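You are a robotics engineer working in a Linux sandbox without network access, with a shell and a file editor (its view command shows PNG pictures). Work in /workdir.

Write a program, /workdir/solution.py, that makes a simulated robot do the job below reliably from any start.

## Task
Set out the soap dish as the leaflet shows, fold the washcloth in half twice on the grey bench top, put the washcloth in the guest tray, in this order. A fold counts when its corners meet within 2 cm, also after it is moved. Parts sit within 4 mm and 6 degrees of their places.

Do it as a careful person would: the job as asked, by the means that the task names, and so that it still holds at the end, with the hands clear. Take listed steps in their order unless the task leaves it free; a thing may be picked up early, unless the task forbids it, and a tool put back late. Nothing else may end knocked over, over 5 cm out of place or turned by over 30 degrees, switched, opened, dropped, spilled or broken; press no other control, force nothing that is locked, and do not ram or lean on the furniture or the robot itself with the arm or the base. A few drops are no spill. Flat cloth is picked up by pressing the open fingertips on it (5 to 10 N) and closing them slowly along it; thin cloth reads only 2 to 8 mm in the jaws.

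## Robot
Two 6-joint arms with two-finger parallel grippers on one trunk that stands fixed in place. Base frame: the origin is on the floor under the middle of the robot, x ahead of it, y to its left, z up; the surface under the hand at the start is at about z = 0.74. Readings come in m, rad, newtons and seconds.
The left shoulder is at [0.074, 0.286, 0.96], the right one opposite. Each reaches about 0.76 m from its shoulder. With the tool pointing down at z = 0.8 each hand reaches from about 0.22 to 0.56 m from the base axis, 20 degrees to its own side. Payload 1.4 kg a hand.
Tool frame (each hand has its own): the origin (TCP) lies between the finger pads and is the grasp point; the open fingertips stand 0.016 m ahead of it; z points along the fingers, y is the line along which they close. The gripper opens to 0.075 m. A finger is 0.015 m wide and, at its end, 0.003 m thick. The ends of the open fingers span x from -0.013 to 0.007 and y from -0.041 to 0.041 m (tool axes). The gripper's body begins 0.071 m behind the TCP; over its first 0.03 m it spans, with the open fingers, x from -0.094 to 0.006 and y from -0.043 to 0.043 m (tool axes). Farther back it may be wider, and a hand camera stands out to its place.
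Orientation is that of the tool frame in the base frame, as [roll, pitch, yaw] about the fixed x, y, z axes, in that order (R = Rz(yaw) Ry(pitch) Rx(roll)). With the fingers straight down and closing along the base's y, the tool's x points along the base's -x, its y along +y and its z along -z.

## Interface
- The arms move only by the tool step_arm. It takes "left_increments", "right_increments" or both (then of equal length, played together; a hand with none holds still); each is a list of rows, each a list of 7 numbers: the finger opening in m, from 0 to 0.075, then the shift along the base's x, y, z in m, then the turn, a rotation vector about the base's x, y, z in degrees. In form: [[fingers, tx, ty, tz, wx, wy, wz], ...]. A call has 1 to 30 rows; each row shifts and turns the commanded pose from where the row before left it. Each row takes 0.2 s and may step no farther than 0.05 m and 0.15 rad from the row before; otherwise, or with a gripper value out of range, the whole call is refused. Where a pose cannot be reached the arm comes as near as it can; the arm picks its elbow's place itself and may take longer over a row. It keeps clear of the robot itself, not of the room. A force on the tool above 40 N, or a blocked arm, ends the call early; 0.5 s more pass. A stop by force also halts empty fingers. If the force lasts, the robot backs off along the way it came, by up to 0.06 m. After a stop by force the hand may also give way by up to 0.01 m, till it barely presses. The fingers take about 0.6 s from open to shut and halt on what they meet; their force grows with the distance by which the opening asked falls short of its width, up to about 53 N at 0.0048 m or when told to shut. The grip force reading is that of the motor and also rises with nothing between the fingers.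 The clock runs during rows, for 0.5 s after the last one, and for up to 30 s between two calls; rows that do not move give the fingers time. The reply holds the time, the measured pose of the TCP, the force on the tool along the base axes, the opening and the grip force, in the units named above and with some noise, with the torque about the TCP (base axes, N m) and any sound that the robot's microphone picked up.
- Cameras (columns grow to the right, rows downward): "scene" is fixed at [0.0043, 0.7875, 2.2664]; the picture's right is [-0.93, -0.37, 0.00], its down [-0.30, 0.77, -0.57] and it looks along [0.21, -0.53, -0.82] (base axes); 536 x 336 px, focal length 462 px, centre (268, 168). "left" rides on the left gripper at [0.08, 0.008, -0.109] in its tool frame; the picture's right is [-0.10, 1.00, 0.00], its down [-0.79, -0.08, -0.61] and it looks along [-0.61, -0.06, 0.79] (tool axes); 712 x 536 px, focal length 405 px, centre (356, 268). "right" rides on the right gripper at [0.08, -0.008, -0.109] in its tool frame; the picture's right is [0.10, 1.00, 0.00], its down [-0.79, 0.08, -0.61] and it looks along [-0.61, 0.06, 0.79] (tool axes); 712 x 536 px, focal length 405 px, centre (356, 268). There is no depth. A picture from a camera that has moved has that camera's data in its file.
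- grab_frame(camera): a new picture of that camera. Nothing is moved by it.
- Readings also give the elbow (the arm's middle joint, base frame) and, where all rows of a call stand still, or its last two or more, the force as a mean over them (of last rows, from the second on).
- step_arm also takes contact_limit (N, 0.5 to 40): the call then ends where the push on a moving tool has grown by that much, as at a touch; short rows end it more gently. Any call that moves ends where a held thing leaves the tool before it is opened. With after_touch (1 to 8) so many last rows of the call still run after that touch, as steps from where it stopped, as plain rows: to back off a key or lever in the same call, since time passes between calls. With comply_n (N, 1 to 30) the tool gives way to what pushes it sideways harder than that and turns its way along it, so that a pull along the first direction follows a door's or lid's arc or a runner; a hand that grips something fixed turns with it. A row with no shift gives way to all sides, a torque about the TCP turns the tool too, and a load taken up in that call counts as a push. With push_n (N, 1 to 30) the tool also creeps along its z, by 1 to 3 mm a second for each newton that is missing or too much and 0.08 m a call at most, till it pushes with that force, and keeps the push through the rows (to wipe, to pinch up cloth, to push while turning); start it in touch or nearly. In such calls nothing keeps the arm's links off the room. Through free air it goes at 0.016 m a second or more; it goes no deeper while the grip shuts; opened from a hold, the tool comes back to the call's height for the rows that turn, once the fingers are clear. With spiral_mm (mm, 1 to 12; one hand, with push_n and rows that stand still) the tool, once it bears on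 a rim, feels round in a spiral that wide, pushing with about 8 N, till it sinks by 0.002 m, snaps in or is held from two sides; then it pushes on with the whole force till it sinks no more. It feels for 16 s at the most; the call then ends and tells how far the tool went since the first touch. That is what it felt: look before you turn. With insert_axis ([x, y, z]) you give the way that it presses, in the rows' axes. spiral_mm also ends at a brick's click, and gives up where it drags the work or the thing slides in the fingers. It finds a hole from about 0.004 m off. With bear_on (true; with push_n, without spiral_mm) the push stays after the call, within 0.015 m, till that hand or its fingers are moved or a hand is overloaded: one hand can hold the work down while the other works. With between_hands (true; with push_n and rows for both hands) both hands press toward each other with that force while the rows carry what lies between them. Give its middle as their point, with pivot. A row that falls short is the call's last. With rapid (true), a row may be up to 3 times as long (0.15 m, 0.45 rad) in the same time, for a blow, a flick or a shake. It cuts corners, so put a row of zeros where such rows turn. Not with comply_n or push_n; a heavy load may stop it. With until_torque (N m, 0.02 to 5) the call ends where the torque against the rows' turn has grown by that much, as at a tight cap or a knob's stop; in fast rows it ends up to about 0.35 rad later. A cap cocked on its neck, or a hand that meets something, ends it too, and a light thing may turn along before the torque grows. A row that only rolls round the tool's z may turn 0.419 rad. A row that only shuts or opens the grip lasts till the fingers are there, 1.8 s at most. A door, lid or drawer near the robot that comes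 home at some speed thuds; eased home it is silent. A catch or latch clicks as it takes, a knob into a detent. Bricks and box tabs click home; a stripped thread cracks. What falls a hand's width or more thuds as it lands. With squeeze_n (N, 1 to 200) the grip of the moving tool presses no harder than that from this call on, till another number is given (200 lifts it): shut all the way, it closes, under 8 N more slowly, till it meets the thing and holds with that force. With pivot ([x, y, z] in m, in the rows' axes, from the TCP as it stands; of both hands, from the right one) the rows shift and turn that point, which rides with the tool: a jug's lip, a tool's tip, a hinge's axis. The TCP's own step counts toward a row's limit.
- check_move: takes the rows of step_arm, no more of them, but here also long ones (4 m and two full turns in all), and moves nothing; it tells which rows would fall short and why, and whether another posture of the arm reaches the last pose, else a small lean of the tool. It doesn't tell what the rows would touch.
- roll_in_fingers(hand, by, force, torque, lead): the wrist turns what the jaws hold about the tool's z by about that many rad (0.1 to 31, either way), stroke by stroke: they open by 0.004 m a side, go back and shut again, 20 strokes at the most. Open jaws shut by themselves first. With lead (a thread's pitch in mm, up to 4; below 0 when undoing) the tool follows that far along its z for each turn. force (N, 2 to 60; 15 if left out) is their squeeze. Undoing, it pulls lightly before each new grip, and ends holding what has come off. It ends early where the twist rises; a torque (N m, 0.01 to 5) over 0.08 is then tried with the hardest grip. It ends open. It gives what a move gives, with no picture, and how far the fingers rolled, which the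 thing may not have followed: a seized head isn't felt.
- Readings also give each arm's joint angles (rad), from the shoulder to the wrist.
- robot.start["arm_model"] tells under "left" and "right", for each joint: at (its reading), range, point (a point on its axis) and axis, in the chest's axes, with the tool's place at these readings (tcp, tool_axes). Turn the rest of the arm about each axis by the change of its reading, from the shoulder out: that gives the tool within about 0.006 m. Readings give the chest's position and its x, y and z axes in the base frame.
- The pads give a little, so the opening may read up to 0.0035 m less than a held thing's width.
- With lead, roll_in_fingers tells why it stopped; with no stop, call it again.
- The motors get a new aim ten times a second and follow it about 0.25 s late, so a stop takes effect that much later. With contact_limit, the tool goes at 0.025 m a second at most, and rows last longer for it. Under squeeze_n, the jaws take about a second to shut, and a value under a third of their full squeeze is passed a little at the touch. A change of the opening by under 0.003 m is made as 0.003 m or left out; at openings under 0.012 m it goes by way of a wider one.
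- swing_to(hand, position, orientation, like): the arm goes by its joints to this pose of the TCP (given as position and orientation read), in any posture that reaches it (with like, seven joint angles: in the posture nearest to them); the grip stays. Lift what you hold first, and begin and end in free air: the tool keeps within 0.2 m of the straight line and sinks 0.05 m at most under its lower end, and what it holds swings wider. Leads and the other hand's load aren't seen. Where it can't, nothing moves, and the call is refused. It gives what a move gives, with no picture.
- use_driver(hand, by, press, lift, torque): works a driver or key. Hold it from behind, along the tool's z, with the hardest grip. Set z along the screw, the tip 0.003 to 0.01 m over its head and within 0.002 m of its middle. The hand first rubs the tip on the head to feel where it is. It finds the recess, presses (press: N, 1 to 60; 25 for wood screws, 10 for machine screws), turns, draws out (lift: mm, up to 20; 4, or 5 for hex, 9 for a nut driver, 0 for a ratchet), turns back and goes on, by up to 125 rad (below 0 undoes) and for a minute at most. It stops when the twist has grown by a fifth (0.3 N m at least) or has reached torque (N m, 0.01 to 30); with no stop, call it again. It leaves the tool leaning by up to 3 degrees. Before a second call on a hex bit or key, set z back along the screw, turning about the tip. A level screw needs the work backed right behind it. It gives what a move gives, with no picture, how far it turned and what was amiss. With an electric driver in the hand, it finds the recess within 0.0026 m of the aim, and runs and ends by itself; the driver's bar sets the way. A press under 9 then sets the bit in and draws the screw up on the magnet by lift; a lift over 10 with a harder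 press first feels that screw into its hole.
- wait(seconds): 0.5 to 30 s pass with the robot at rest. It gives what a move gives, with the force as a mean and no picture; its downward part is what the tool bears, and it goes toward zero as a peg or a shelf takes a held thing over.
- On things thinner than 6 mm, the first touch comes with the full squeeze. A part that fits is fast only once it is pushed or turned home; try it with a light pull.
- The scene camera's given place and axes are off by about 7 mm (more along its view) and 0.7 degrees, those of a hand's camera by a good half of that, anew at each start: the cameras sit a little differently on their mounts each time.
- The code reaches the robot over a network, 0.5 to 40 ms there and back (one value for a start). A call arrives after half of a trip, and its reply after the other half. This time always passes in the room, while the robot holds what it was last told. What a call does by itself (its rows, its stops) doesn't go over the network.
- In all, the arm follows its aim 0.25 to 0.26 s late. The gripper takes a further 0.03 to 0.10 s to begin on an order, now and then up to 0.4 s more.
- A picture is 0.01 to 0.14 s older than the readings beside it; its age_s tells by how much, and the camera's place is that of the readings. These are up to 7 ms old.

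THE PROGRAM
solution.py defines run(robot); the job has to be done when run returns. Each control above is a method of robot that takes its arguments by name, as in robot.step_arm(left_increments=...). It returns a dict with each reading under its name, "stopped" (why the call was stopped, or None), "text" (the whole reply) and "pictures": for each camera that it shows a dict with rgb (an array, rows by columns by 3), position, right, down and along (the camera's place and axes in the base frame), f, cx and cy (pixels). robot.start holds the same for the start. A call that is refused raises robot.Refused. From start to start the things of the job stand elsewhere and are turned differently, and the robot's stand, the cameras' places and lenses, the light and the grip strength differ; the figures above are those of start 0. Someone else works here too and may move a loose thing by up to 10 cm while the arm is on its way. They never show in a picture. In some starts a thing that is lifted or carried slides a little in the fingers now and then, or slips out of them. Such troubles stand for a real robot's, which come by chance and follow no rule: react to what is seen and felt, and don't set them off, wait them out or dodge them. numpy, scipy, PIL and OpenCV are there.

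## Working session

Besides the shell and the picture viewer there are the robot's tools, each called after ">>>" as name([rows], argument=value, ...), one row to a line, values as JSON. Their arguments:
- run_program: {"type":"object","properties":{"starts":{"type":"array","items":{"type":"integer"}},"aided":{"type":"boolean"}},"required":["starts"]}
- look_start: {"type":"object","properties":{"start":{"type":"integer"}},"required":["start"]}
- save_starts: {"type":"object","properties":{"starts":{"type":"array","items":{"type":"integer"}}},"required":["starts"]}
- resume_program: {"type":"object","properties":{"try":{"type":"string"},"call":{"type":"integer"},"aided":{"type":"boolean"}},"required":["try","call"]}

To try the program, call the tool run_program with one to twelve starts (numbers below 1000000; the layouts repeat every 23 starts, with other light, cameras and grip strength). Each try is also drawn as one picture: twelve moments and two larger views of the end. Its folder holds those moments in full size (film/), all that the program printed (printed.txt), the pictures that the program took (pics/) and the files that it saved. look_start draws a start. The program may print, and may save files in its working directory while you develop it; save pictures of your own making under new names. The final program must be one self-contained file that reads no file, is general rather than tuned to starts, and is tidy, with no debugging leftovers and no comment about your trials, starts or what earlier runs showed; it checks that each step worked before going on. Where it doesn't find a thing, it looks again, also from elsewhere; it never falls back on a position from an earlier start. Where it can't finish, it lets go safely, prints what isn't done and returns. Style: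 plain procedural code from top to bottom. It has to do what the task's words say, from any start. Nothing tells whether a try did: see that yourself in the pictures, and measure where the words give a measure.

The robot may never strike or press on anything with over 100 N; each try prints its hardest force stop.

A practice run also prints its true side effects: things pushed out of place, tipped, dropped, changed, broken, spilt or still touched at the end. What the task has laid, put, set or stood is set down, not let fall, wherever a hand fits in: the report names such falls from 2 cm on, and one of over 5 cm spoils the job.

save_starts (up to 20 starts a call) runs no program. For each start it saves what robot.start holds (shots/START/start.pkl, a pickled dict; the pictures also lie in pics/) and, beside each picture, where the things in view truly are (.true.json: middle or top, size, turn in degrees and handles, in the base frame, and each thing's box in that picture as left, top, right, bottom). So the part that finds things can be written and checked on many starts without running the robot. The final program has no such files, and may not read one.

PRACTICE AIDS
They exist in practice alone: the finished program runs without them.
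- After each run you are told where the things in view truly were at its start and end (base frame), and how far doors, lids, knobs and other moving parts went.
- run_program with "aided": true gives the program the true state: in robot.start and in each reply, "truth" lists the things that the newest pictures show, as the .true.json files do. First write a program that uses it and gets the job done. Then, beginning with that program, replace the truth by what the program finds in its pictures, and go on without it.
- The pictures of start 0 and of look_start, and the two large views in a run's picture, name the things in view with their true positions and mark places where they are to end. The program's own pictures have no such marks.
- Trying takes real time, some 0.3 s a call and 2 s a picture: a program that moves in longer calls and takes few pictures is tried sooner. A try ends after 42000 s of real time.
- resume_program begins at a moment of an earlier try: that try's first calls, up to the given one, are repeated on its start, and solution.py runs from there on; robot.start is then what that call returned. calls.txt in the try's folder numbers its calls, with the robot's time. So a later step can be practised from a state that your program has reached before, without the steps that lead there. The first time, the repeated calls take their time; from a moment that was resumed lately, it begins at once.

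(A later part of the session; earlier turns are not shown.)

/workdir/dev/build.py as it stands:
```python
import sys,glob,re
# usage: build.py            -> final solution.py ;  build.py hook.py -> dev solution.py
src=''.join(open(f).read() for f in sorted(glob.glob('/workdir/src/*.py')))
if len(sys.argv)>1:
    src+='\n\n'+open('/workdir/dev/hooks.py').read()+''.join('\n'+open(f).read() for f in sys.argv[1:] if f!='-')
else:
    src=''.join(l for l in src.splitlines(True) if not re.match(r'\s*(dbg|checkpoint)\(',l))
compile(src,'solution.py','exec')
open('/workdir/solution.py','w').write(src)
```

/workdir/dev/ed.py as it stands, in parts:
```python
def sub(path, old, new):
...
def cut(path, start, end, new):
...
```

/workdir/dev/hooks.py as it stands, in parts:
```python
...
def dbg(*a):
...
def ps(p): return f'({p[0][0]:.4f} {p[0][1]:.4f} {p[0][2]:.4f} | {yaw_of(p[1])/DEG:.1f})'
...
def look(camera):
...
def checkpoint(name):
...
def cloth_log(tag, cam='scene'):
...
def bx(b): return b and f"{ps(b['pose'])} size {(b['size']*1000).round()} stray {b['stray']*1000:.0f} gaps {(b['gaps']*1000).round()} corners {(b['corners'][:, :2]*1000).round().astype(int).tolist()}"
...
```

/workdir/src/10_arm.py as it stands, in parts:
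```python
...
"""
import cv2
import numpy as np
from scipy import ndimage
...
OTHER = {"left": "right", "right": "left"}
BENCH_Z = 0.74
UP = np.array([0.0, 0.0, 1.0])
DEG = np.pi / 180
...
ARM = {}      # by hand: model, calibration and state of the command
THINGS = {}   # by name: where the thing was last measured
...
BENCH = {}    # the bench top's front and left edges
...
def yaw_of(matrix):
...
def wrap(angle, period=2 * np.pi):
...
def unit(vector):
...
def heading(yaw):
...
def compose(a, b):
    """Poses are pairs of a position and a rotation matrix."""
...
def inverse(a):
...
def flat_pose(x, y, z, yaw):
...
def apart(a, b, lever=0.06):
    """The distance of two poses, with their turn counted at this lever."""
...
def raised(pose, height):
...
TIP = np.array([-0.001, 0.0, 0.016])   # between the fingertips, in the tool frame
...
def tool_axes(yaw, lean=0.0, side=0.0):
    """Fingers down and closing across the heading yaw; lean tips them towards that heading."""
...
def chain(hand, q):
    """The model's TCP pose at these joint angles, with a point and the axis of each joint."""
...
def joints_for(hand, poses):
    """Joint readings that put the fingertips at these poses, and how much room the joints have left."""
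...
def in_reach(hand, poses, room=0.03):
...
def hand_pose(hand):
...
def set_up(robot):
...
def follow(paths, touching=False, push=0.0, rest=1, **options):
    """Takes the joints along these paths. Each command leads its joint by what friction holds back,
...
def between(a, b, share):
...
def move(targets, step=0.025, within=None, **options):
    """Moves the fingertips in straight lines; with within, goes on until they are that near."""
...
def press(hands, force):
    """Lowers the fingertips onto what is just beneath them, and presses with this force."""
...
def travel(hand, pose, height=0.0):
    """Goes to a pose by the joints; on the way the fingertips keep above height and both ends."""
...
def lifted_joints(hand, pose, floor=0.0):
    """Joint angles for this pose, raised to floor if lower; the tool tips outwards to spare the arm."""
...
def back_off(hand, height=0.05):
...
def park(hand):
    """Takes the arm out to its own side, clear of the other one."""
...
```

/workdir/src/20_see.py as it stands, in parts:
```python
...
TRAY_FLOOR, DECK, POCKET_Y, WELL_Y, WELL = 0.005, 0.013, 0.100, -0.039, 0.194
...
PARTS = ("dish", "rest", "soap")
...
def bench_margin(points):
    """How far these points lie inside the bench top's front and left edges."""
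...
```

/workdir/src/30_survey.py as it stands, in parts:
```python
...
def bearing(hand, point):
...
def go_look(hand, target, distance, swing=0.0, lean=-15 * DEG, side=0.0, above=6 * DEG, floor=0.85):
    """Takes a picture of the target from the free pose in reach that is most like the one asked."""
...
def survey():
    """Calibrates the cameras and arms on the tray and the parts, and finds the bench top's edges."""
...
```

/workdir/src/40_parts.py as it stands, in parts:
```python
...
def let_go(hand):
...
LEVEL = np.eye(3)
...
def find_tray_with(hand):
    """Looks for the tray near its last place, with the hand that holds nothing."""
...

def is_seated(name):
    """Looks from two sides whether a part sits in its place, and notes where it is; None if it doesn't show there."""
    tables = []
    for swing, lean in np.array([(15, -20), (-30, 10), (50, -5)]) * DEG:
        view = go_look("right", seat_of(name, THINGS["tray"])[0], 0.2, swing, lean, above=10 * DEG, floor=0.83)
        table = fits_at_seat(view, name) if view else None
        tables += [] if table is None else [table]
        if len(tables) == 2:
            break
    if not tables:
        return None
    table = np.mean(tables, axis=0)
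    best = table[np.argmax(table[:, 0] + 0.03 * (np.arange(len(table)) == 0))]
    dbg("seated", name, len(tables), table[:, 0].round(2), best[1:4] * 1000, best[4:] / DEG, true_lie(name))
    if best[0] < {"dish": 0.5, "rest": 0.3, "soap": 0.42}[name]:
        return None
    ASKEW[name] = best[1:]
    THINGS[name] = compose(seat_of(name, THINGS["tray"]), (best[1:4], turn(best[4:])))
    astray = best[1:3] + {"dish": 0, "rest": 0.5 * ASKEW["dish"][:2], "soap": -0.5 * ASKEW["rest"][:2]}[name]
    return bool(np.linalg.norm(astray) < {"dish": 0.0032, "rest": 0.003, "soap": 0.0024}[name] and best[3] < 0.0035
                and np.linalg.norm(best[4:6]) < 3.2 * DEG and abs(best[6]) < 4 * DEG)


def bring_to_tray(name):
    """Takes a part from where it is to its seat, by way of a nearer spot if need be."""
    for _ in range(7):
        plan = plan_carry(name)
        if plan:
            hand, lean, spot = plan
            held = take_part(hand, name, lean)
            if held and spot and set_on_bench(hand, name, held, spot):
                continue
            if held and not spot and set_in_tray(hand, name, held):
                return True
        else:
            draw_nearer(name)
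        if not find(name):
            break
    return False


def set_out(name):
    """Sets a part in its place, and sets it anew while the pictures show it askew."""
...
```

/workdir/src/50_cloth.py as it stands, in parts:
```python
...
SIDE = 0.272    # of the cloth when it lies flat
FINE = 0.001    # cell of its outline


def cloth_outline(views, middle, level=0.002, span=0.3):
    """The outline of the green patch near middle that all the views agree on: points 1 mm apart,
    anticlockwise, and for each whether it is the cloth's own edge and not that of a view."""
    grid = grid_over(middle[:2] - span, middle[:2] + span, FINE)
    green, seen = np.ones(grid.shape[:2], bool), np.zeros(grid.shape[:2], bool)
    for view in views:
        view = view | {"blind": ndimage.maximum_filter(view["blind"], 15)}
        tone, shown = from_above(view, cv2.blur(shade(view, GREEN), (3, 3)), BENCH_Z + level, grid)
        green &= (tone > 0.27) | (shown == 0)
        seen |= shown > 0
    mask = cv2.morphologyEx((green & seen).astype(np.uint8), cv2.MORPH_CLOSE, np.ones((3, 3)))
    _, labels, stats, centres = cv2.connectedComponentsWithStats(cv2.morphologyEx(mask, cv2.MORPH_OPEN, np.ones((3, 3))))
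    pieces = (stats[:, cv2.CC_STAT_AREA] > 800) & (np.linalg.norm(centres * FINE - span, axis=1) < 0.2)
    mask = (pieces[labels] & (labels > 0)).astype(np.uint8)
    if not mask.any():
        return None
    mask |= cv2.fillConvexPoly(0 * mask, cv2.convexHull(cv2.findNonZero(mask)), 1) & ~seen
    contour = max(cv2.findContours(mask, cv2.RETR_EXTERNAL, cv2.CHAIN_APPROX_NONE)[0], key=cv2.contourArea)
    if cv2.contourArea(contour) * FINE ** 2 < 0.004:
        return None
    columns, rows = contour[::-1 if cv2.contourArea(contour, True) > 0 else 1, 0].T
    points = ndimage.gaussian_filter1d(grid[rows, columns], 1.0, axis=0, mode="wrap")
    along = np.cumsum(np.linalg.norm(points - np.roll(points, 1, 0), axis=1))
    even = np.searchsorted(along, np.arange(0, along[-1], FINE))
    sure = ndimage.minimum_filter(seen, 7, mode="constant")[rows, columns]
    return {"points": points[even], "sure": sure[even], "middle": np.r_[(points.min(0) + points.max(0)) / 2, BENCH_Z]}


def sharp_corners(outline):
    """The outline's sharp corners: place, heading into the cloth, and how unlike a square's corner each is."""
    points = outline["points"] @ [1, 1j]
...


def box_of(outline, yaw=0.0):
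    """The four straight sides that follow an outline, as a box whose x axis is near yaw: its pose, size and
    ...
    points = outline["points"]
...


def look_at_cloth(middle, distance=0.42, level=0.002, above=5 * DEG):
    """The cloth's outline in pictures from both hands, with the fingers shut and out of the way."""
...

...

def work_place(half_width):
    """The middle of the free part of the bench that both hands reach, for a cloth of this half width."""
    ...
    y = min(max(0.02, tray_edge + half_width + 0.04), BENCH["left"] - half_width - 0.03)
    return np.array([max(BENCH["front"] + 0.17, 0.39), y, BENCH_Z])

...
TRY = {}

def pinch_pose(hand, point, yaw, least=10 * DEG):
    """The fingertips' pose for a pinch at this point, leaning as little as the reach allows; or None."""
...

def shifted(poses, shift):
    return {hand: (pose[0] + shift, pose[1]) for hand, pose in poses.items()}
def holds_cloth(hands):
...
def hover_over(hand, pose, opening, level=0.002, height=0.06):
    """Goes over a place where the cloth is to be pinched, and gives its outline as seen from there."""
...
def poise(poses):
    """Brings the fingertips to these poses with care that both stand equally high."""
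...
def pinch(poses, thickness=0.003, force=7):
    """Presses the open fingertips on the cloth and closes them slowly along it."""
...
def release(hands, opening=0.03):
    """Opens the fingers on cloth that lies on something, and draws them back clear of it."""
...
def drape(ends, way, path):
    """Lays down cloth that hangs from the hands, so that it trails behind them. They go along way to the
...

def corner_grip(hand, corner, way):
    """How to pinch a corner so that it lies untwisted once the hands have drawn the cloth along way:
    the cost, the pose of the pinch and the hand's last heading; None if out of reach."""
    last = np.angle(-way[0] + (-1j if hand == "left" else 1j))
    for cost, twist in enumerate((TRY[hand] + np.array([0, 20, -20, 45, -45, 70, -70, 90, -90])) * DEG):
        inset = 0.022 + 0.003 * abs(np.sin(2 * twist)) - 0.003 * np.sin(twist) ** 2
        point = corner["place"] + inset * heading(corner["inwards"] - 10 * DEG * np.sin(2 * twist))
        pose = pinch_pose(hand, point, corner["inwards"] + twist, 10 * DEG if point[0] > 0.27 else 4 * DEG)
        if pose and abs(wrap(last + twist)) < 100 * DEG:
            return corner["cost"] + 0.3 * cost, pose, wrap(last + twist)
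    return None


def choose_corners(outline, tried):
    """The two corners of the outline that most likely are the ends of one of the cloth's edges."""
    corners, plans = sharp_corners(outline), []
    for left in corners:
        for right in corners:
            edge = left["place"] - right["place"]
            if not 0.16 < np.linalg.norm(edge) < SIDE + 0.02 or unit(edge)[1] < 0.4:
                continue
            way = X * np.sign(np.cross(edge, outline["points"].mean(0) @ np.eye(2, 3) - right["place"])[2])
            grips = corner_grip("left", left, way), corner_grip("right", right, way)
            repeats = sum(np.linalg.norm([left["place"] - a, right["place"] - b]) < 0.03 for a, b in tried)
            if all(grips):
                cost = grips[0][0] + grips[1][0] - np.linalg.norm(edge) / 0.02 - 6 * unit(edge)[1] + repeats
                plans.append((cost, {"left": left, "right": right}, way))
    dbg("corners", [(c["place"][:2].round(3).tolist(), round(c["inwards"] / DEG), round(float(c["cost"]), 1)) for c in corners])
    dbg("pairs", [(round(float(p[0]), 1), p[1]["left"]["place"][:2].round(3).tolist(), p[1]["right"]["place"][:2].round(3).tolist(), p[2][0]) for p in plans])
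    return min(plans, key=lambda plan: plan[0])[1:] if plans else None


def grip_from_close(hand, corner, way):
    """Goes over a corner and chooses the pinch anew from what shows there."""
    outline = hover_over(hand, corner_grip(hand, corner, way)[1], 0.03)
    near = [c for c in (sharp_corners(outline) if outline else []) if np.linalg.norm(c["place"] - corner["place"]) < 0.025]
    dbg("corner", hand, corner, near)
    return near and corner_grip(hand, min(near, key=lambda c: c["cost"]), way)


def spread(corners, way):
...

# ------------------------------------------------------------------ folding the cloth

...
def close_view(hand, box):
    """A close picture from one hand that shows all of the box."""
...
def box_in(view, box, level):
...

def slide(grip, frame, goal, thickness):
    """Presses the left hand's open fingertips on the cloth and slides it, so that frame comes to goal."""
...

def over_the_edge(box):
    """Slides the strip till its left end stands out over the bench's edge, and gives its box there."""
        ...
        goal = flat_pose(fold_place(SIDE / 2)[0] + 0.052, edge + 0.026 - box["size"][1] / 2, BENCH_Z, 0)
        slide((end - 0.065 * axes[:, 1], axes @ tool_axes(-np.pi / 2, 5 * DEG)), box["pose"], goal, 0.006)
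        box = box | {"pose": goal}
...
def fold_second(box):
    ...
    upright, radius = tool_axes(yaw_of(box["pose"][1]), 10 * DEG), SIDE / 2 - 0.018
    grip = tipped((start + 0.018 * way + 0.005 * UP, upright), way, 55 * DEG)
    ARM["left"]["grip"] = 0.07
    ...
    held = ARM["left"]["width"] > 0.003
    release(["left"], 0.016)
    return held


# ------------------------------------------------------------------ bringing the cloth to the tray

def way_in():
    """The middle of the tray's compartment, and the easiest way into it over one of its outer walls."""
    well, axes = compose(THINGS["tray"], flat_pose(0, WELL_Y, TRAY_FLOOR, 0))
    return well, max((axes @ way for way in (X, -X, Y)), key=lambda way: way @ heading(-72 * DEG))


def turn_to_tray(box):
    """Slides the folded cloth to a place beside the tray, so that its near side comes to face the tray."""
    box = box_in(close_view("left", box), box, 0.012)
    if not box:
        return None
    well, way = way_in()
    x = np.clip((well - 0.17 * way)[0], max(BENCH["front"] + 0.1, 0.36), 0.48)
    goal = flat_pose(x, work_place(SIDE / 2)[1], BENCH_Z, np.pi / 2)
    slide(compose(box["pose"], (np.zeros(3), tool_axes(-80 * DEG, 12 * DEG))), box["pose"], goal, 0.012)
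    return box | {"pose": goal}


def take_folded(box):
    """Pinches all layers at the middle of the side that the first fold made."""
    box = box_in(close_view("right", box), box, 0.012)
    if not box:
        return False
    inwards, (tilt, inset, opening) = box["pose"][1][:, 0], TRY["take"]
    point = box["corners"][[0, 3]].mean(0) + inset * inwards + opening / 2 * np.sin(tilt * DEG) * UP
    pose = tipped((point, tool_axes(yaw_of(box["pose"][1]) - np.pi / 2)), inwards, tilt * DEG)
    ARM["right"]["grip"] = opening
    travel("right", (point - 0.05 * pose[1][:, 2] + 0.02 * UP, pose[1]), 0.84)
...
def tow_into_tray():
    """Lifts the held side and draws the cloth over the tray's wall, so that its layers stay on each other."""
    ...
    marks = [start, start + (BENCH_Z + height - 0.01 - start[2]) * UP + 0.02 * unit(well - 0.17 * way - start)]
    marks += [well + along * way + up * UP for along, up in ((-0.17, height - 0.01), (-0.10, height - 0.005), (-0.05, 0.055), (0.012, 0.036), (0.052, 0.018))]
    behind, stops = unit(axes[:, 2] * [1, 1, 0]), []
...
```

View /workdir/view/m.png

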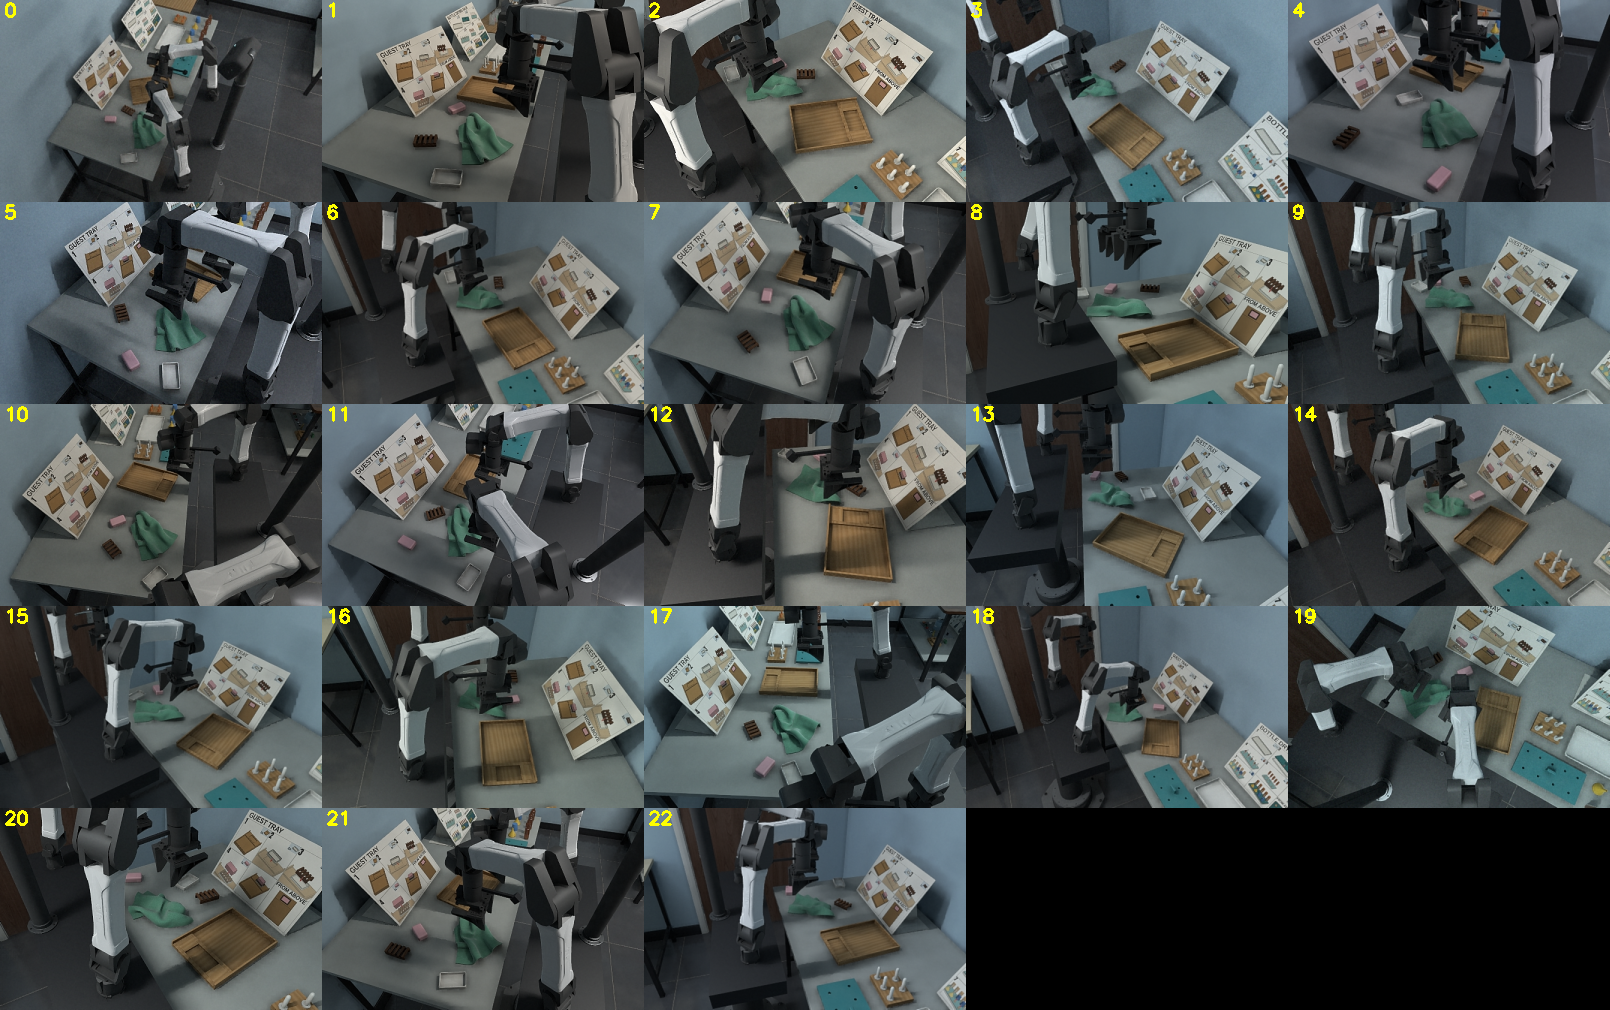

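```bash
cd /workdir; cat dev/ed.py; cp -r src /workdir/src_before_031; cat > /tmp/ed1.py <<'E'
exec(open('/workdir/dev/ed.py').read())
cut(C,'def sharp_corners(outline):','def box_of(','''def grip_points(outline):
    """The outline's corners, and some places between them: for each its place, its heading into the cloth,
    and how unlike a square's corner it is."""
    points = outline["points"] @ [1, 1j]
    legs = {count: (np.roll(points, -count) - points, np.roll(points, count) - points) for count in (12, 32)}
    near, far = (np.angle(behind / (ahead + 1e-9)) % (2 * np.pi) for ahead, behind in legs.values())
    costs = (np.maximum(near - 95 * DEG, 0) / (15 * DEG)) ** 2 + ((far - 90 * DEG) / (25 * DEG)) ** 2
    sharp = (near + far == ndimage.minimum_filter1d(near + far, 41, mode="wrap")) & (np.maximum(near, far) < 135 * DEG)
    blunt = (np.arange(len(points)) % 30 == 0) & (far < 190 * DEG) & ~ndimage.maximum_filter1d(sharp, 41, mode="wrap")
    usable = ndimage.minimum_filter1d(outline["sure"], 25, mode="wrap") & (bench_margin(outline["points"]) > -0.005)
    return [{"place": np.r_[outline["points"][i], BENCH_Z], "inwards": np.angle(legs[32][0][i]) + far[i] / 2,
             "cost": min(costs[i], 10) if sharp[i] else 12} for i in np.flatnonzero((sharp | blunt) & usable)]


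''')
sub(C,'max(BENCH["front"] + 0.17, 0.39)','max(BENCH["front"] + 0.165, 0.41)')
cut(C,'def pinch_pose(','def shifted(','''def clears_stand(hand, pose):
    """Whether the hand's camera keeps ahead of the robot's own stand, or above it."""
    tcp = chain(hand, joints_for(hand, [pose])[0][0])[0]
    camera = tcp[0] + tcp[1] @ (ARM[hand]["camera"][0] + TIP)
    return camera[0] > 0.2 or camera[2] > 0.885


def pinch_pose(hand, point, yaw, least=10 * DEG):
    """The fingertips' pose for a pinch at this point, leaning as little as the reach allows; or None."""
    for lean in [*np.arange(least, 33 * DEG, 2 * DEG), 4 * DEG]:
        pose = point, tool_axes(yaw, lean)
        if in_reach(hand, [pose, raised(pose, 0.06)], 0.06) and clears_stand(hand, pose):
            return pose
    return None


def glide(stops, step=0.02, **options):
    """Takes the fingertips through these poses without a halt, tipping the tools where the reach needs it.
    If the call is cut short, they go on from where they are."""
    last, paths = {hand: hand_pose(hand) for hand in stops[0]}, {hand: [] for hand in stops[0]}
    for stop in stops:
        count = 1 + int(max(apart(last[hand], pose, 0.18) for hand, pose in stop.items()) / step)
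        for hand, pose in stop.items():
            paths[hand] += [lifted_joints(hand, between(last[hand], pose, (i + 1) / count)) for i in range(count)]
        last = stop
    for _ in range(3):
        if follow(paths, **options):
            break
        reached = sum(np.linalg.norm(path - ARM[hand]["q"], axis=1) for hand, path in paths.items()).argmin()
        paths = {hand: path[reached:] for hand, path in paths.items()}


''')
cut(C,'def corner_grip(','# ------------------------------------------------------------------ folding the cloth','''def corner_grip(hand, corner, way):
    """How to pinch a corner so that it lies untwisted once the hands have drawn the cloth along way:
    the cost, the pose of the pinch and the hand's last heading; None if out of reach."""
    side = 1 if hand == "left" else -1
    for cost, across in enumerate(np.array([0, 20, 45, -20, 70, -45, 90]) * DEG):
        twist, last = side * way[0] * across, 90 * DEG + way[0] * (45 * DEG - across)
        inset = 0.022 + 0.003 * abs(np.sin(2 * twist)) - 0.003 * np.sin(twist) ** 2
        point = corner["place"] + inset * heading(corner["inwards"] - 10 * DEG * np.sin(2 * twist))
        pose = last < 120 * DEG and pinch_pose(hand, point, corner["inwards"] + twist)
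        if pose:
            return corner["cost"] + 0.3 * cost, pose, -side * np.clip(last, 40 * DEG, 90 * DEG)
    return None


def choose_corners(outline, tried):
    """The two places of the outline that most likely are the ends of one of the cloth's edges, and the way to
    draw them. tried lists pairs of places that have been taken before, with what that counts against them."""
    points, plans = grip_points(outline), []
    grips = {(hand, i, sign): corner_grip(hand, point, sign * X)
             for hand in HANDS for i, point in enumerate(points) for sign in (-1, 1)}
    for (i, left), (j, right) in permutations(enumerate(points), 2):
        edge = left["place"] - right["place"]
        sign = 1 if np.cross(edge, outline["points"].mean(0) @ np.eye(2, 3) - right["place"])[2] > 0 else -1
        pair = grips["left", i, sign], grips["right", j, sign]
        if all(pair) and 0.16 < np.linalg.norm(edge) < SIDE + 0.025 and unit(edge)[1] > 0.4:
            cost = pair[0][0] + pair[1][0] - np.linalg.norm(edge) / 0.03 - 5 * unit(edge)[1] + sign
            cost += sum(blame for *ends, blame in tried if np.linalg.norm(np.array(ends) - [left["place"], right["place"]]) < 0.05)
            plans.append((cost, {"left": left, "right": right}, sign * X))
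    dbg("corners", [(c["place"][:2].round(3).tolist(), round(c["inwards"] / DEG), round(float(c["cost"]), 1)) for c in points if c["cost"] < 12])
    dbg("pairs", [(round(float(p[0]), 1), p[1]["left"]["place"][:2].round(3).tolist(), p[1]["right"]["place"][:2].round(3).tolist(), int(p[2][0])) for p in sorted(plans, key=lambda p: p[0])[:3]])
    return min(plans, key=lambda plan: plan[0])[1:] if plans else None


def pinch_corner(hand, corner, way):
    """Goes over a corner, chooses the pinch anew from what shows there, and lifts the corner a little.
    Gives the hand's heading for laying it down, or None."""
    grip = corner_grip(hand, corner, way)
    for _ in range(3):
        outline = hover_over(hand, grip[1], 0.03)
        near = [(point["cost"] + (np.linalg.norm(point["place"] - corner["place"]) / 0.012) ** 2, point)
                for point in (grip_points(outline) if outline else [])]
        cost, corner = min(near, key=lambda entry: entry[0], default=(np.inf, None))
        grip = cost < 18 and corner_grip(hand, corner, way)
        dbg("corner", hand, cost, corner, grip and (ps(grip[1]), grip[2] / DEG))
        if not grip:
            break
        pinch({hand: grip[1]})
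        glide([{hand: raised(grip[1], 0.025)}], 0.01)
        if holds_cloth([hand]):
            return grip[2]
    return None


def trail_out(hand):
    """Lays down cloth that hangs from one hand, drawn out aslant so that its corners show."""
    side = 1 if hand == "left" else -1
    way = heading(side * 135 * DEG)
    park(OTHER[hand])
    drape({hand: (work_place(SIDE / 2) + 0.17 * way, tool_axes(-side * 50 * DEG, 10 * DEG))}, way,
          [(0.34, 0.37), (0.31, 0.3), (0.12, 0.09), (0.0, 0.012)])


def spread(corners, way):
    """Lifts the cloth by two corners, stretches their edge and draws it down flat onto the bench.
    Gives the two places where these corners then lie."""
    places, middle = [corners[hand]["place"] for hand in HANDS], work_place(SIDE / 2)
    park("right")
    yaws = {"left": pinch_corner("left", corners["left"], way)}
    if not yaws["left"]:
        return places
    edge = places[0] - places[1]
    aside = min(np.linalg.norm(edge) + 0.03, 0.25) * heading(np.clip(np.arctan2(edge[1], edge[0]), 70 * DEG, 110 * DEG))
    glide([{"left": (places[1] + aside + 0.025 * UP, tool_axes(-80 * DEG, 25 * DEG))}], 0.012)
    dbg("aside", cloth_log("aside"))
    yaws["right"] = pinch_corner("right", corners["right"], way)
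    if not yaws["right"]:
        release(["left"])
        return places

    def parted(half, x=0.38, z=BENCH_Z + 0.3):
        lean = np.interp(half, (0.05, 0.11), (30, 16)) * DEG
        return {hand: (np.array([x, middle[1] + side * half, z]), tool_axes(yaws[hand], lean)) for hand, side in zip(HANDS, (1, -1))}

    half = min(np.linalg.norm(hand_pose("left")[0] - hand_pose("right")[0]) / 2, 0.106)
    glide([{hand: raised(hand_pose(hand), 0.08) for hand in HANDS}, parted(half)])
    while half < 0.165 and holds_cloth(HANDS) and (hand_pose("left")[0] - hand_pose("right")[0])[1] / 2 > half - 0.003:
        half += 0.006
        glide([parted(half)])
        dbg("stretch", half, (hand_pose("left")[0] - hand_pose("right")[0]) / 2)
    if not holds_cloth(HANDS):
        trail_out(max(HANDS, key=lambda hand: ARM[hand]["width"]))
        return places
    ends = parted(half, middle[0] + 0.125 * way[0], BENCH_Z)
    sweep = ((0.28, 0.29), (0.25, 0.24), (0.2, 0.205), (0.08, 0.2))   # combs the lower corners backwards
    glide([shifted(ends, height * UP - before * way) for before, height in sweep])
    glide([shifted(ends, 0.29 * UP - 0.08 * way)])
    drape(ends, way, [(0.3, 0.29), (0.275, 0.245), (0.22, 0.19), (0.115, 0.085), (0.0, 0.012)])
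    return [ends[hand][0] + 0.016 * (way + side * Y) for hand, side in zip(HANDS, (1, -1))]


''')
sub(A,'import cv2\n','from itertools import permutations\n\nimport cv2\n')
E
python3 /tmp/ed1.py; grep -n "sharp_corners\|TRY" src/*.py
```

```text
def sub(path, old, new):
    path = '/workdir/' + path; s = open(path).read(); assert s.count(old) == 1, (path, old[:60], s.count(old)); open(path, 'w').write(s.replace(old, new))
def cut(path, start, end, new):
    path = '/workdir/' + path; s = open(path).read(); i = s.index(start); j = s.index(end, i) if end else len(s); open(path, 'w').write(s[:i] + new + s[j:])
A, S, V, P, C = 'src/10_arm.py', 'src/20_see.py', 'src/30_survey.py', 'src/40_parts.py', 'src/50_cloth.py'
src/50_cloth.py:121:TRY = {}
src/50_cloth.py:359:    point = box["corners"][[2, 3] if hand == "left" else [0, 1]].mean(0) + axes @ [TRY["offset1"], -side * 0.02, 0]
src/50_cloth.py:380:    poses = pinch_sides(box, TRY["opening1"])
src/50_cloth.py:383:    length = SIDE / 2 - TRY["opening1"] / 2 + 0.003
src/50_cloth.py:387:    ends = {hand: tipped((middle + side * half * Y, tool_axes(-side * np.pi / 2, 12 * DEG)), X, TRY["tilt1"] * DEG)
src/50_cloth.py:433:    start, end = (corners[far] + TRY["inset"] * unit(corners[near] - corners[far]) for far, near in ((2, 3), (1, 0)))
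src/50_cloth.py:447:    stops.append((end - 0.018 * way + 0.018 * UP, TRY["tilt2"]))
src/50_cloth.py:480:    inwards, (tilt, inset, opening) = box["pose"][1][:, 0], TRY["take"]
src/50_cloth.py:497:    height = TRY["tow"]
```

```bash
cd /workdir; grep -h "BOX half\|CLOTH half" runs/018_start*/dbg.txt | cut -c1-200 | head -20; echo; cat runs/030_start3/dbg.txt | cut -c1-250 | head -70
```

```text
[368] BOX half (0.3800 0.0198 0.7400 | -2.0) size [140. 281.] stray 7 gaps [7. 3. 4. 5.] corners [[307, -117], [443, -124], [457, 159], [313, 161]]
[369] CLOTH half [[449, 157, 7], [439, -120, 10], [438, -119, 4], [441, 157, 3]] d03 9 d12 6 d01 277 d23 276 d02 276 d13 277 open 0.5100 top 0.0260 w [0.0, 0.0] t 578.0000
[443] BOX half (0.3820 0.0187 0.7400 | -2.7) size [138. 281.] stray 6 gaps [1. 6. 8. 1.] corners [[305, -117], [442, -125], [460, 158], [320, 159]]
[444] CLOTH half [[459, 153, 7], [442, -121, 8], [452, -115, 3], [449, 160, 3]] d03 13 d12 13 d01 275 d23 275 d02 268 d13 281 open 0.5200 top 0.0160 w [0.0, 0.0] t 666.6000
[873] BOX half (0.3868 0.0573 0.7400 | 1.4) size [140. 282.] stray 4 gaps [1. 5. 6. 1.] corners [[321, -83], [462, -84], [452, 201], [312, 196]]
[874] CLOTH half [[454, 194, 5], [464, -80, 10], [463, -76, 3], [440, 198, 3]] d03 15 d12 8 d01 274 d23 275 d02 270 d13 279 open 0.5100 top 0.0180 w [0.0, 0.0] t 1339.8000
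[350] BOX half (0.3930 0.0226 0.7400 | 0.6) size [139. 282.] stray 4 gaps [1. 4. 6. 1.] corners [[322, -119], [464, -117], [461, 166], [325, 161]]
[351] CLOTH half [[453, 162, 6], [457, -114, 10], [453, -112, 4], [446, 165, 3]] d03 8 d12 7 d01 276 d23 277 d02 274 d13 279 open 0.5200 top 0.0270 w [0.0, 0.0] t 568.6000
[515] BOX half (0.3727 0.1632 0.7400 | 1.2) size [138. 280.] stray 4 gaps [2. 2. 5. 4.] corners [[306, 22], [445, 25], [438, 305], [302, 301]]
[516] CLOTH half [[439, 303, 3], [451, 27, 8], [440, 29, 4], [424, 305, 3]] d03 15 d12 12 d01 276 d23 276 d02 274 d13 279 open 0.5100 top 0.0270 w [0.0, 0.0] t 789.2000

[352] restored (np.float64(0.0005360059427865941), '/workdir/runs/018_start3/state_half.pkl')
[356] box near (0.3928 0.0222 0.7400 | 0.0) size [139. 283.] stray 5 gaps [1. 4. 5. 2.] corners [[321, -120], [463, -118], [461, 164], [326, 164]]
[356] overhang -0.1363 0.3000
[361] slide room 0.6424
[366] box near (0.3859 0.1834 0.7400 | -0.3) size [140. 284.] stray 5 gaps [1. 4. 6. 3.] corners [[313, 41], [456, 42], [455, 325], [319, 326]]
[366] edge 1 [0.299] [0.6563] 0.0657
[366] overhang 0.0265 0.2990
[372] CLOTH gripped [[448, 319, 19], [451, 49, 10], [447, 51, 4], [441, 317, 14]] d03 9 d12 7 d01 270 d23 266 d02 268 d13 268 open 0.5100 top 0.0270 w [0.0046, 0.0] t 615.2000
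[372] end gripped  
[376] CLOTH down [[446, 52, 41], [444, 35, 10], [440, 37, 4], [439, 55, 40]] d03 8 d12 7 d01 35 d23 40 d02 40 d13 36 open 0.2600 top 0.0410 w [0.0046, 0.0] t 624.6000
[376] end down  
[379] REL quarter True: xy 10 3d 24 at [441, 35] [[4, -3, 18], [0, -3, 9], [-4, -1, 3], [1, 7, 25]] top 34
[380] CHECKPOINT quarter call 380 cpu 2.1624
[383] box near (0.3873 0.1082 0.7400 | -6.7) size [146. 140.] stray 5 gaps [2. 1. 7. 4.] corners [[306, 47], [450, 31], [469, 172], [324, 183]]
[392] slide room 0.7947
[395] REL turned: xy 12 3d 25 at [474, 81] [[3, 4, 17], [4, -1, 9], [2, -5, 3], [-8, 2, 25]] top 35
[399] box near (0.4074 0.0210 0.7400 | 86.7) size [148. 138.] stray 4 gaps [9. 4. 5. 3.] corners [[472, -62], [481, 91], [338, 99], [339, -45]]
[402] carry at (0.4064 -0.0371 0.7612 | 176.7) 
[406] over r: along 0.6 across 0.1 z 9.1 tilt 0.17 yaw 0.0 w 59.5 | 
[408] pressed r: along 0.9 across 1.5 z 2.8 tilt 0.12 yaw 0.0 w 59.4 | 
[409] closed r: along -0.7 across 1.2 z -4.1 tilt -0.64 yaw 0.4 w 6.5 | 
[410] CLOTH pinched [[477, 86, 17], [478, 81, 9], [476, 77, 3], [465, 84, 24]] d03 14 d12 7 d01 9 d23 25 d02 17 d13 20 open 0.2500 top 0.0340 w [0.0699, 0.0065] t 694.5000
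[411] pinched  
[413] CLOTH wall [[473, -99, 16], [475, -105, 8], [475, -109, 3], [463, -108, 20]] d03 14 d12 6 d01 10 d23 21 d02 17 d13 17 open 0.2400 top 0.0690 w [0.0699, 0.0062] t 700.2000
[414] at wall  
[416] CLOTH in [[486, -180, 23], [490, -190, 14], [488, -192, 8], [475, -195, 30]] d03 20 d12 7 d01 14 d23 26 d02 19 d13 22 open 0.2600 top 0.0350 w [0.0699, 0.0046] t 703.0000
[417] in r: along 6.1 across -0.5 z 6.3 tilt 1.36 yaw -0.4 w 4.6 |   
[420] REL in tray: xy 17 3d 26 at [484, -189] [[0, 9, 22], [6, -1, 14], [4, -2, 8], [-10, -5, 30]] top 35
[429] REL patted: xy 17 3d 24 at [485, -188] [[1, 9, 22], [5, -2, 14], [3, -3, 8], [-9, -5, 29]] top 35
```

```bash
cd /workdir; cat > /tmp/ed2.py <<'E'
exec(open('/workdir/dev/ed.py').read())
# seeing
sub(C,'''FINE = 0.001    # cell of its outline
''','''FINE = 0.001    # cell of its outline

# By the number of its folds: the size of the cloth's outline, what that may be off, and the level of its edge.
FOLDED_SIZE = np.array([(0.276, 0.276), (0.139, 0.280), (0.139, 0.145)])
FOLDED_PLAY = np.array([(0.011, 0.011), (0.007, 0.011), (0.009, 0.009)])
EDGE_LEVEL = (0.002, 0.006, 0.012)
''')
sub(C,'''"middle": np.r_[(points.min(0) + points.max(0)) / 2, BENCH_Z]}''','''"area": cv2.contourArea(contour) * FINE ** 2,
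            "middle": np.r_[(points.min(0) + points.max(0)) / 2, BENCH_Z]}''')
cut(C,'def look_at_cloth(','def work_place(','''def lies_folded(box, folds, slack=1.0):
    """Whether a box is that of the cloth with so many neat folds."""
    size = box["size"] if folds == 1 else np.sort(box["size"])
    return max(*(abs(size - FOLDED_SIZE[folds]) / FOLDED_PLAY[folds]), box["stray"] / 0.008, box["gaps"].max() / 0.011) < slack


def look_at_cloth(middle, folds):
    """The cloth's outline in pictures from both hands, with the fingers shut and out of the way."""
    for _ in range(3):
        views = []
        for hand in HANDS:
            ARM[hand]["grip"] = 0.0
            views.append(go_look(hand, np.r_[middle[:2], BENCH_Z], 0.42 - 0.05 * folds, lean=-25 * DEG, above=(5 + 4 * folds) * DEG))
        outline = cloth_outline([view for view in views if view], middle, EDGE_LEVEL[folds])
        if not outline or np.linalg.norm((outline["middle"] - middle)[:2]) < 0.06:
            break
        middle = outline["middle"]
    dbg("BOX", folds, bx(outline and box_of(outline)), outline and outline["area"] / SIDE ** 2, cloth_log(f"look {folds}"))
    return outline


def find_cloth(folds=0):
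    """Looks for the cloth where the fixed camera shows it, and then all over the bench."""
    for hand in HANDS:
        park(hand)
    middle = work_place(SIDE / 2)
    rough = cloth_outline([look("scene")], middle, span=0.36)
    for place in ([rough["middle"]] if rough else []) + [middle, middle - 0.15 * Y, middle + 0.15 * Y]:
        outline = look_at_cloth(place, folds)
        if outline:
            return outline
    return None


''')
sub(C,'''    return [ends[hand][0] + 0.016 * (way + side * Y) for hand, side in zip(HANDS, (1, -1))]

''','''    return [ends[hand][0] + 0.016 * (way + side * Y) for hand, side in zip(HANDS, (1, -1))]


def shake_out(outline):
    """Lifts the cloth by one corner, so that it falls open, and lays it down on the free part of the bench."""
    grips = [(corner_grip(hand, point, -X), hand, point) for hand in HANDS for point in grip_points(outline)]
    grip, hand, point = min(grips, key=lambda entry: entry[0][0] if entry[0] else np.inf, default=(None,) * 3)
    if grip:
        park(OTHER[hand])
        if pinch_corner(hand, point, -X):
            glide([{hand: raised(hand_pose(hand), 0.32)}])
            trail_out(hand)


def lay_flat(outline, tried):
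    """Spreads the cloth till the pictures show it flat. Gives its last outline, and whether it is."""
    for attempt in range(10):
        if not outline or lies_folded(box_of(outline), 0, 1 + 0.1 * attempt):
            return outline, bool(outline)
        choice = choose_corners(outline, tried)
        places = spread(*choice) if choice else shake_out(outline)
        outline = find_cloth()
        if outline and places:
            tried = tried + [(*places, 1.5 + 20 * max(1 - outline["area"] / SIDE ** 2, 0))]
    return outline, False

''')
sub(C,'''axes @ [TRY["offset1"], -side * 0.02, 0]''','''axes @ [0.0035 + 0.0015 * side, -side * 0.02, 0]''')
sub(C,'''X, TRY["tilt1"] * DEG)''','''X, 30 * DEG)''')
cut(C,'def slide(','def over_the_edge(','''def slide(hand, grip, frame, goal, thickness):
    """Presses the open fingertips on the cloth and slides it, so that frame comes to goal."""
    ARM[hand]["grip"] = 0.07
    travel(hand, raised(grip, 0.05), 0.84)
    poise({hand: raised(grip, thickness + 0.007)})
    move({hand: raised(grip, thickness - 0.002)}, 0.005, touching=True)
    press([hand], 3)
    held = compose(inverse(frame), raised(grip, hand_pose(hand)[0][2] - grip[0][2]))
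    beyond = goal[0] + 0.007 * unit(goal[0] - frame[0]), goal[1]
    count = 2 + int(apart(frame, beyond, 0.1) / 0.008)
    poses = [compose(between(frame, beyond, (i + 1) / count), held) for i in range(count)]
    dbg("slide room", joints_for(hand, poses)[1].min())
    follow({hand: [lifted_joints(hand, pose) for pose in poses]}, push=3)
    back_off(hand, 0.06)


''')
sub(C,'slide((end - 0.065','slide("left", (end - 0.065')
sub(C,'way, 55 * DEG)','way, TRY["tilt"] * DEG)')
sub(C,'TRY["inset"] * unit','0.035 * unit')
sub(C,'''stops.append((end - 0.018 * way + 0.018 * UP, TRY["tilt2"]))''','''stops.append((end - (0.018 - TRY["over"]) * way + 0.018 * UP, 50))''')
sub(C,'''    release(["left"], 0.016)
    return held

''','''    release(["left"], 0.016)
    return held


def fold_again(outline, folds):
    """Makes the next fold of a cloth that has so many, anew if the fingers miss it. Gives its outline after that."""
    for _ in range(3):
        (fold_first, fold_second)[folds](box_of(outline))
        outline = find_cloth(folds + 1)
        if not outline or not lies_folded(box_of(outline), folds, 1.5):
            break
    return outline


def fold_twice():
    """Gives the box of the neatly folded cloth, or None. After a fold that comes out askew it begins anew."""
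    outline, tried = find_cloth(), []
    for slack in TRY["slack"] * np.array([1.0, 1.0, 1.15, 1.3, 1.5]):
        outline, flat = lay_flat(outline, tried)
        checkpoint("flat")
        outline = flat and fold_again(outline, 0)
        if not outline:
            break
        tried = [(*box_of(outline)["corners"][[3, 0]], 12)]   # the ends of the fold are no corners of the cloth
        checkpoint("half")
        if lies_folded(box_of(outline), 1, slack):
            outline = fold_again(outline, 1)
            checkpoint("quarter")
            if outline and lies_folded(box_of(outline), 2, slack):
                return box_of(outline)
    return None

''')
cut(C,'def turn_to_tray(','def take_folded(','''def turn_to_tray(box):
    """Slides the folded cloth to a place beside the tray, so that its near side comes to face the tray."""
    well, way = way_in()
    x = np.clip((well - 0.17 * way)[0], max(BENCH["front"] + 0.1, 0.36), 0.48)
    goal = flat_pose(x, work_place(SIDE / 2)[1], BENCH_Z, np.pi / 2)
    if apart(box["pose"], goal) < 0.025:
        return box
    box = box_in(close_view("left", box), box, EDGE_LEVEL[2])
    if box:
        slide("left", compose(box["pose"], (np.zeros(3), tool_axes(-80 * DEG, 12 * DEG))), box["pose"], goal, 0.012)
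        dbg("turned", cloth_log("turned"))
    return box and box | {"pose": goal}


''')
sub(C,'(0.012, 0.036), (0.052, 0.018))]','(0.012, 0.036), (0.06, 0.018))]')
open('/workdir/'+C,'a').write('''

def cloth_at_tray():
    """The cloth's outline, if it lies in the tray's compartment or half over its wall."""
    well, ARM["right"]["grip"] = way_in()[0], 0.0
    views = [go_look("right", well, 0.28, swing, -15 * DEG, above=16 * DEG) for swing in (-0.4, 0.4)]
    outline = cloth_outline([view for view in views if view], well, TRAY_FLOOR + EDGE_LEVEL[2], 0.17)
    dbg("BOX tray", bx(outline and box_of(outline)), "well", well, outline and overhang(outline), cloth_log("tray"))
    return outline if outline and np.linalg.norm(outline["middle"] - well) < 0.11 else None


def overhang(outline):
    """How far the cloth stands out of the tray's compartment."""
    return abs((outline["points"] - way_in()[0][:2]) @ THINGS["tray"][1][:2, :2]).max() - WELL / 2


def draw_in(outline):
    """Slides cloth that lies partly on the tray's wall to the middle of the compartment."""
    well = way_in()[0]
    shift = (well - outline["middle"]) * [1, 1, 0]
    point = well - shift + 0.045 * unit(shift)
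    yaw = bearing("right", point)
    grip = pinch_pose("right", point, yaw + wrap(np.arctan2(shift[1], shift[0]) - yaw, np.pi), 5 * DEG)
    if grip:
        slide("right", grip, (point, LEVEL), (point + shift, LEVEL), 0.012)


def put_in_tray(box):
    """Brings the folded cloth into the tray. Gives its outline there, or None if it lost its shape on the way."""
    for _ in range(4):
        find_tray_with("right")
        box = turn_to_tray(box) or box
        if take_folded(box):
            tow_into_tray()
            find_tray_with("right")
            outline = cloth_at_tray()
            for _ in range(2):
                if outline and overhang(outline) > 0.003:
                    draw_in(outline)
                    outline = cloth_at_tray()
            if outline:
                return outline
        outline = find_cloth(2)
        box = outline and box_of(outline, yaw_of(box["pose"][1]))
        if not box or not lies_folded(box, 2, 1.5):
            break
    return None
''')
sub(P,'def is_seated(name):','def is_seated(name, slack):')
cut(P,'    return bool(np.linalg.norm(astray) <','def bring_to_tray(','''    within = {"dish": 0.0032, "rest": 0.003, "soap": 0.0024}[name]
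    return bool(max(np.linalg.norm(astray) / within, best[3] / 0.0035, np.linalg.norm(best[4:6]) / (3.2 * DEG),
                    abs(best[6]) / (4 * DEG)) < slack)


''')
sub(P,'''    for _ in range(7):
        if not bring_to_tray(name):
            break
        seated = is_seated(name)''','''    for slack in (1.0, 1.0, 1.0, 1.1, 1.2, 1.3, 1.5):
        if not bring_to_tray(name):
            break
        seated = is_seated(name, slack)''')
open('/workdir/src/60_job.py','w').write('''

# ------------------------------------------------------------------ the job

def see_to_cloth():
    """Folds the cloth and lays it in the tray; if it gets there untidy, takes it out and begins anew.
    Tells what is left undone, or None."""
    for last in (False, False, True):
        box = fold_twice()
        if not box:
            return "the washcloth isn't folded, nor in the tray"
        outline = put_in_tray(box)
        checkpoint("stowed")
        if outline and overhang(outline) < 0.006 and lies_folded(box_of(outline), 2, 1.3 * TRY["slack"]):
            return None
        if outline and not last:
            shake_out(outline)
    return "the washcloth doesn't lie neatly folded in the tray"


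def do_job():
    """Takes the steps in their order. Tells what is left undone, or None."""
    if not survey():
        return "the tray or a part of the soap dish wasn't found, so nothing is set out or folded"
    checkpoint("survey")
    for name in PARTS:
        if not set_out(name):
            return f"the {name} isn't in its place, and the washcloth isn't folded, nor in the tray"
        checkpoint(name)
    checkpoint("parts")
    return see_to_cloth()


def clear_hands():
    """Sets down whatever a hand still holds, and takes both hands away."""
    for hand in HANDS:
        if ARM[hand]["grip"] == 0 and ARM[hand]["width"] > 0.002:
            position, axes = hand_pose(hand)
            move({hand: (np.r_[position[:2], BENCH_Z + 0.008], axes)}, 0.01, touching=True, contact_limit=10)
            let_go(hand)
    for hand in HANDS:
        park(hand)


def run(robot):
    set_up(robot)
    try:
        undone = do_job()
    except robot.Refused as refusal:
        undone = f"the job was broken off, because a call was refused ({refusal})"
    clear_hands()
    print(f"Not done: {undone}." if undone else "The soap dish is set out, and the folded washcloth lies in the tray.")
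''')
E
python3 /tmp/ed2.py; python3 dev/build.py -; grep -n "TRY" src/*.py | cut -c1-150
```

```text
src/50_cloth.py:134:TRY = {}
src/50_cloth.py:417:    poses = pinch_sides(box, TRY["opening1"])
src/50_cloth.py:420:    length = SIDE / 2 - TRY["opening1"] / 2 + 0.003
src/50_cloth.py:472:    grip = tipped((start + 0.018 * way + 0.005 * UP, upright), way, TRY["tilt"] * DEG)
src/50_cloth.py:484:    stops.append((end - (0.018 - TRY["over"]) * way + 0.018 * UP, 50))
src/50_cloth.py:505:    for slack in TRY["slack"] * np.array([1.0, 1.0, 1.15, 1.3, 1.5]):
src/50_cloth.py:548:    inwards, (tilt, inset, opening) = box["pose"][1][:, 0], TRY["take"]
src/50_cloth.py:565:    height = TRY["tow"]
src/60_job.py:14:        if outline and overhang(outline) < 0.006 and lies_folded(box_of(outline), 2, 1.3 * TRY["slack"]):
```

```bash
cd /workdir; ls src; wc -l src/*
```

```text
10_arm.py
20_see.py
30_survey.py
40_parts.py
50_cloth.py
60_job.py
   411 src/10_arm.py
   469 src/20_see.py
   181 src/30_survey.py
   491 src/40_parts.py
   629 src/50_cloth.py
    52 src/60_job.py
  2233 total
```

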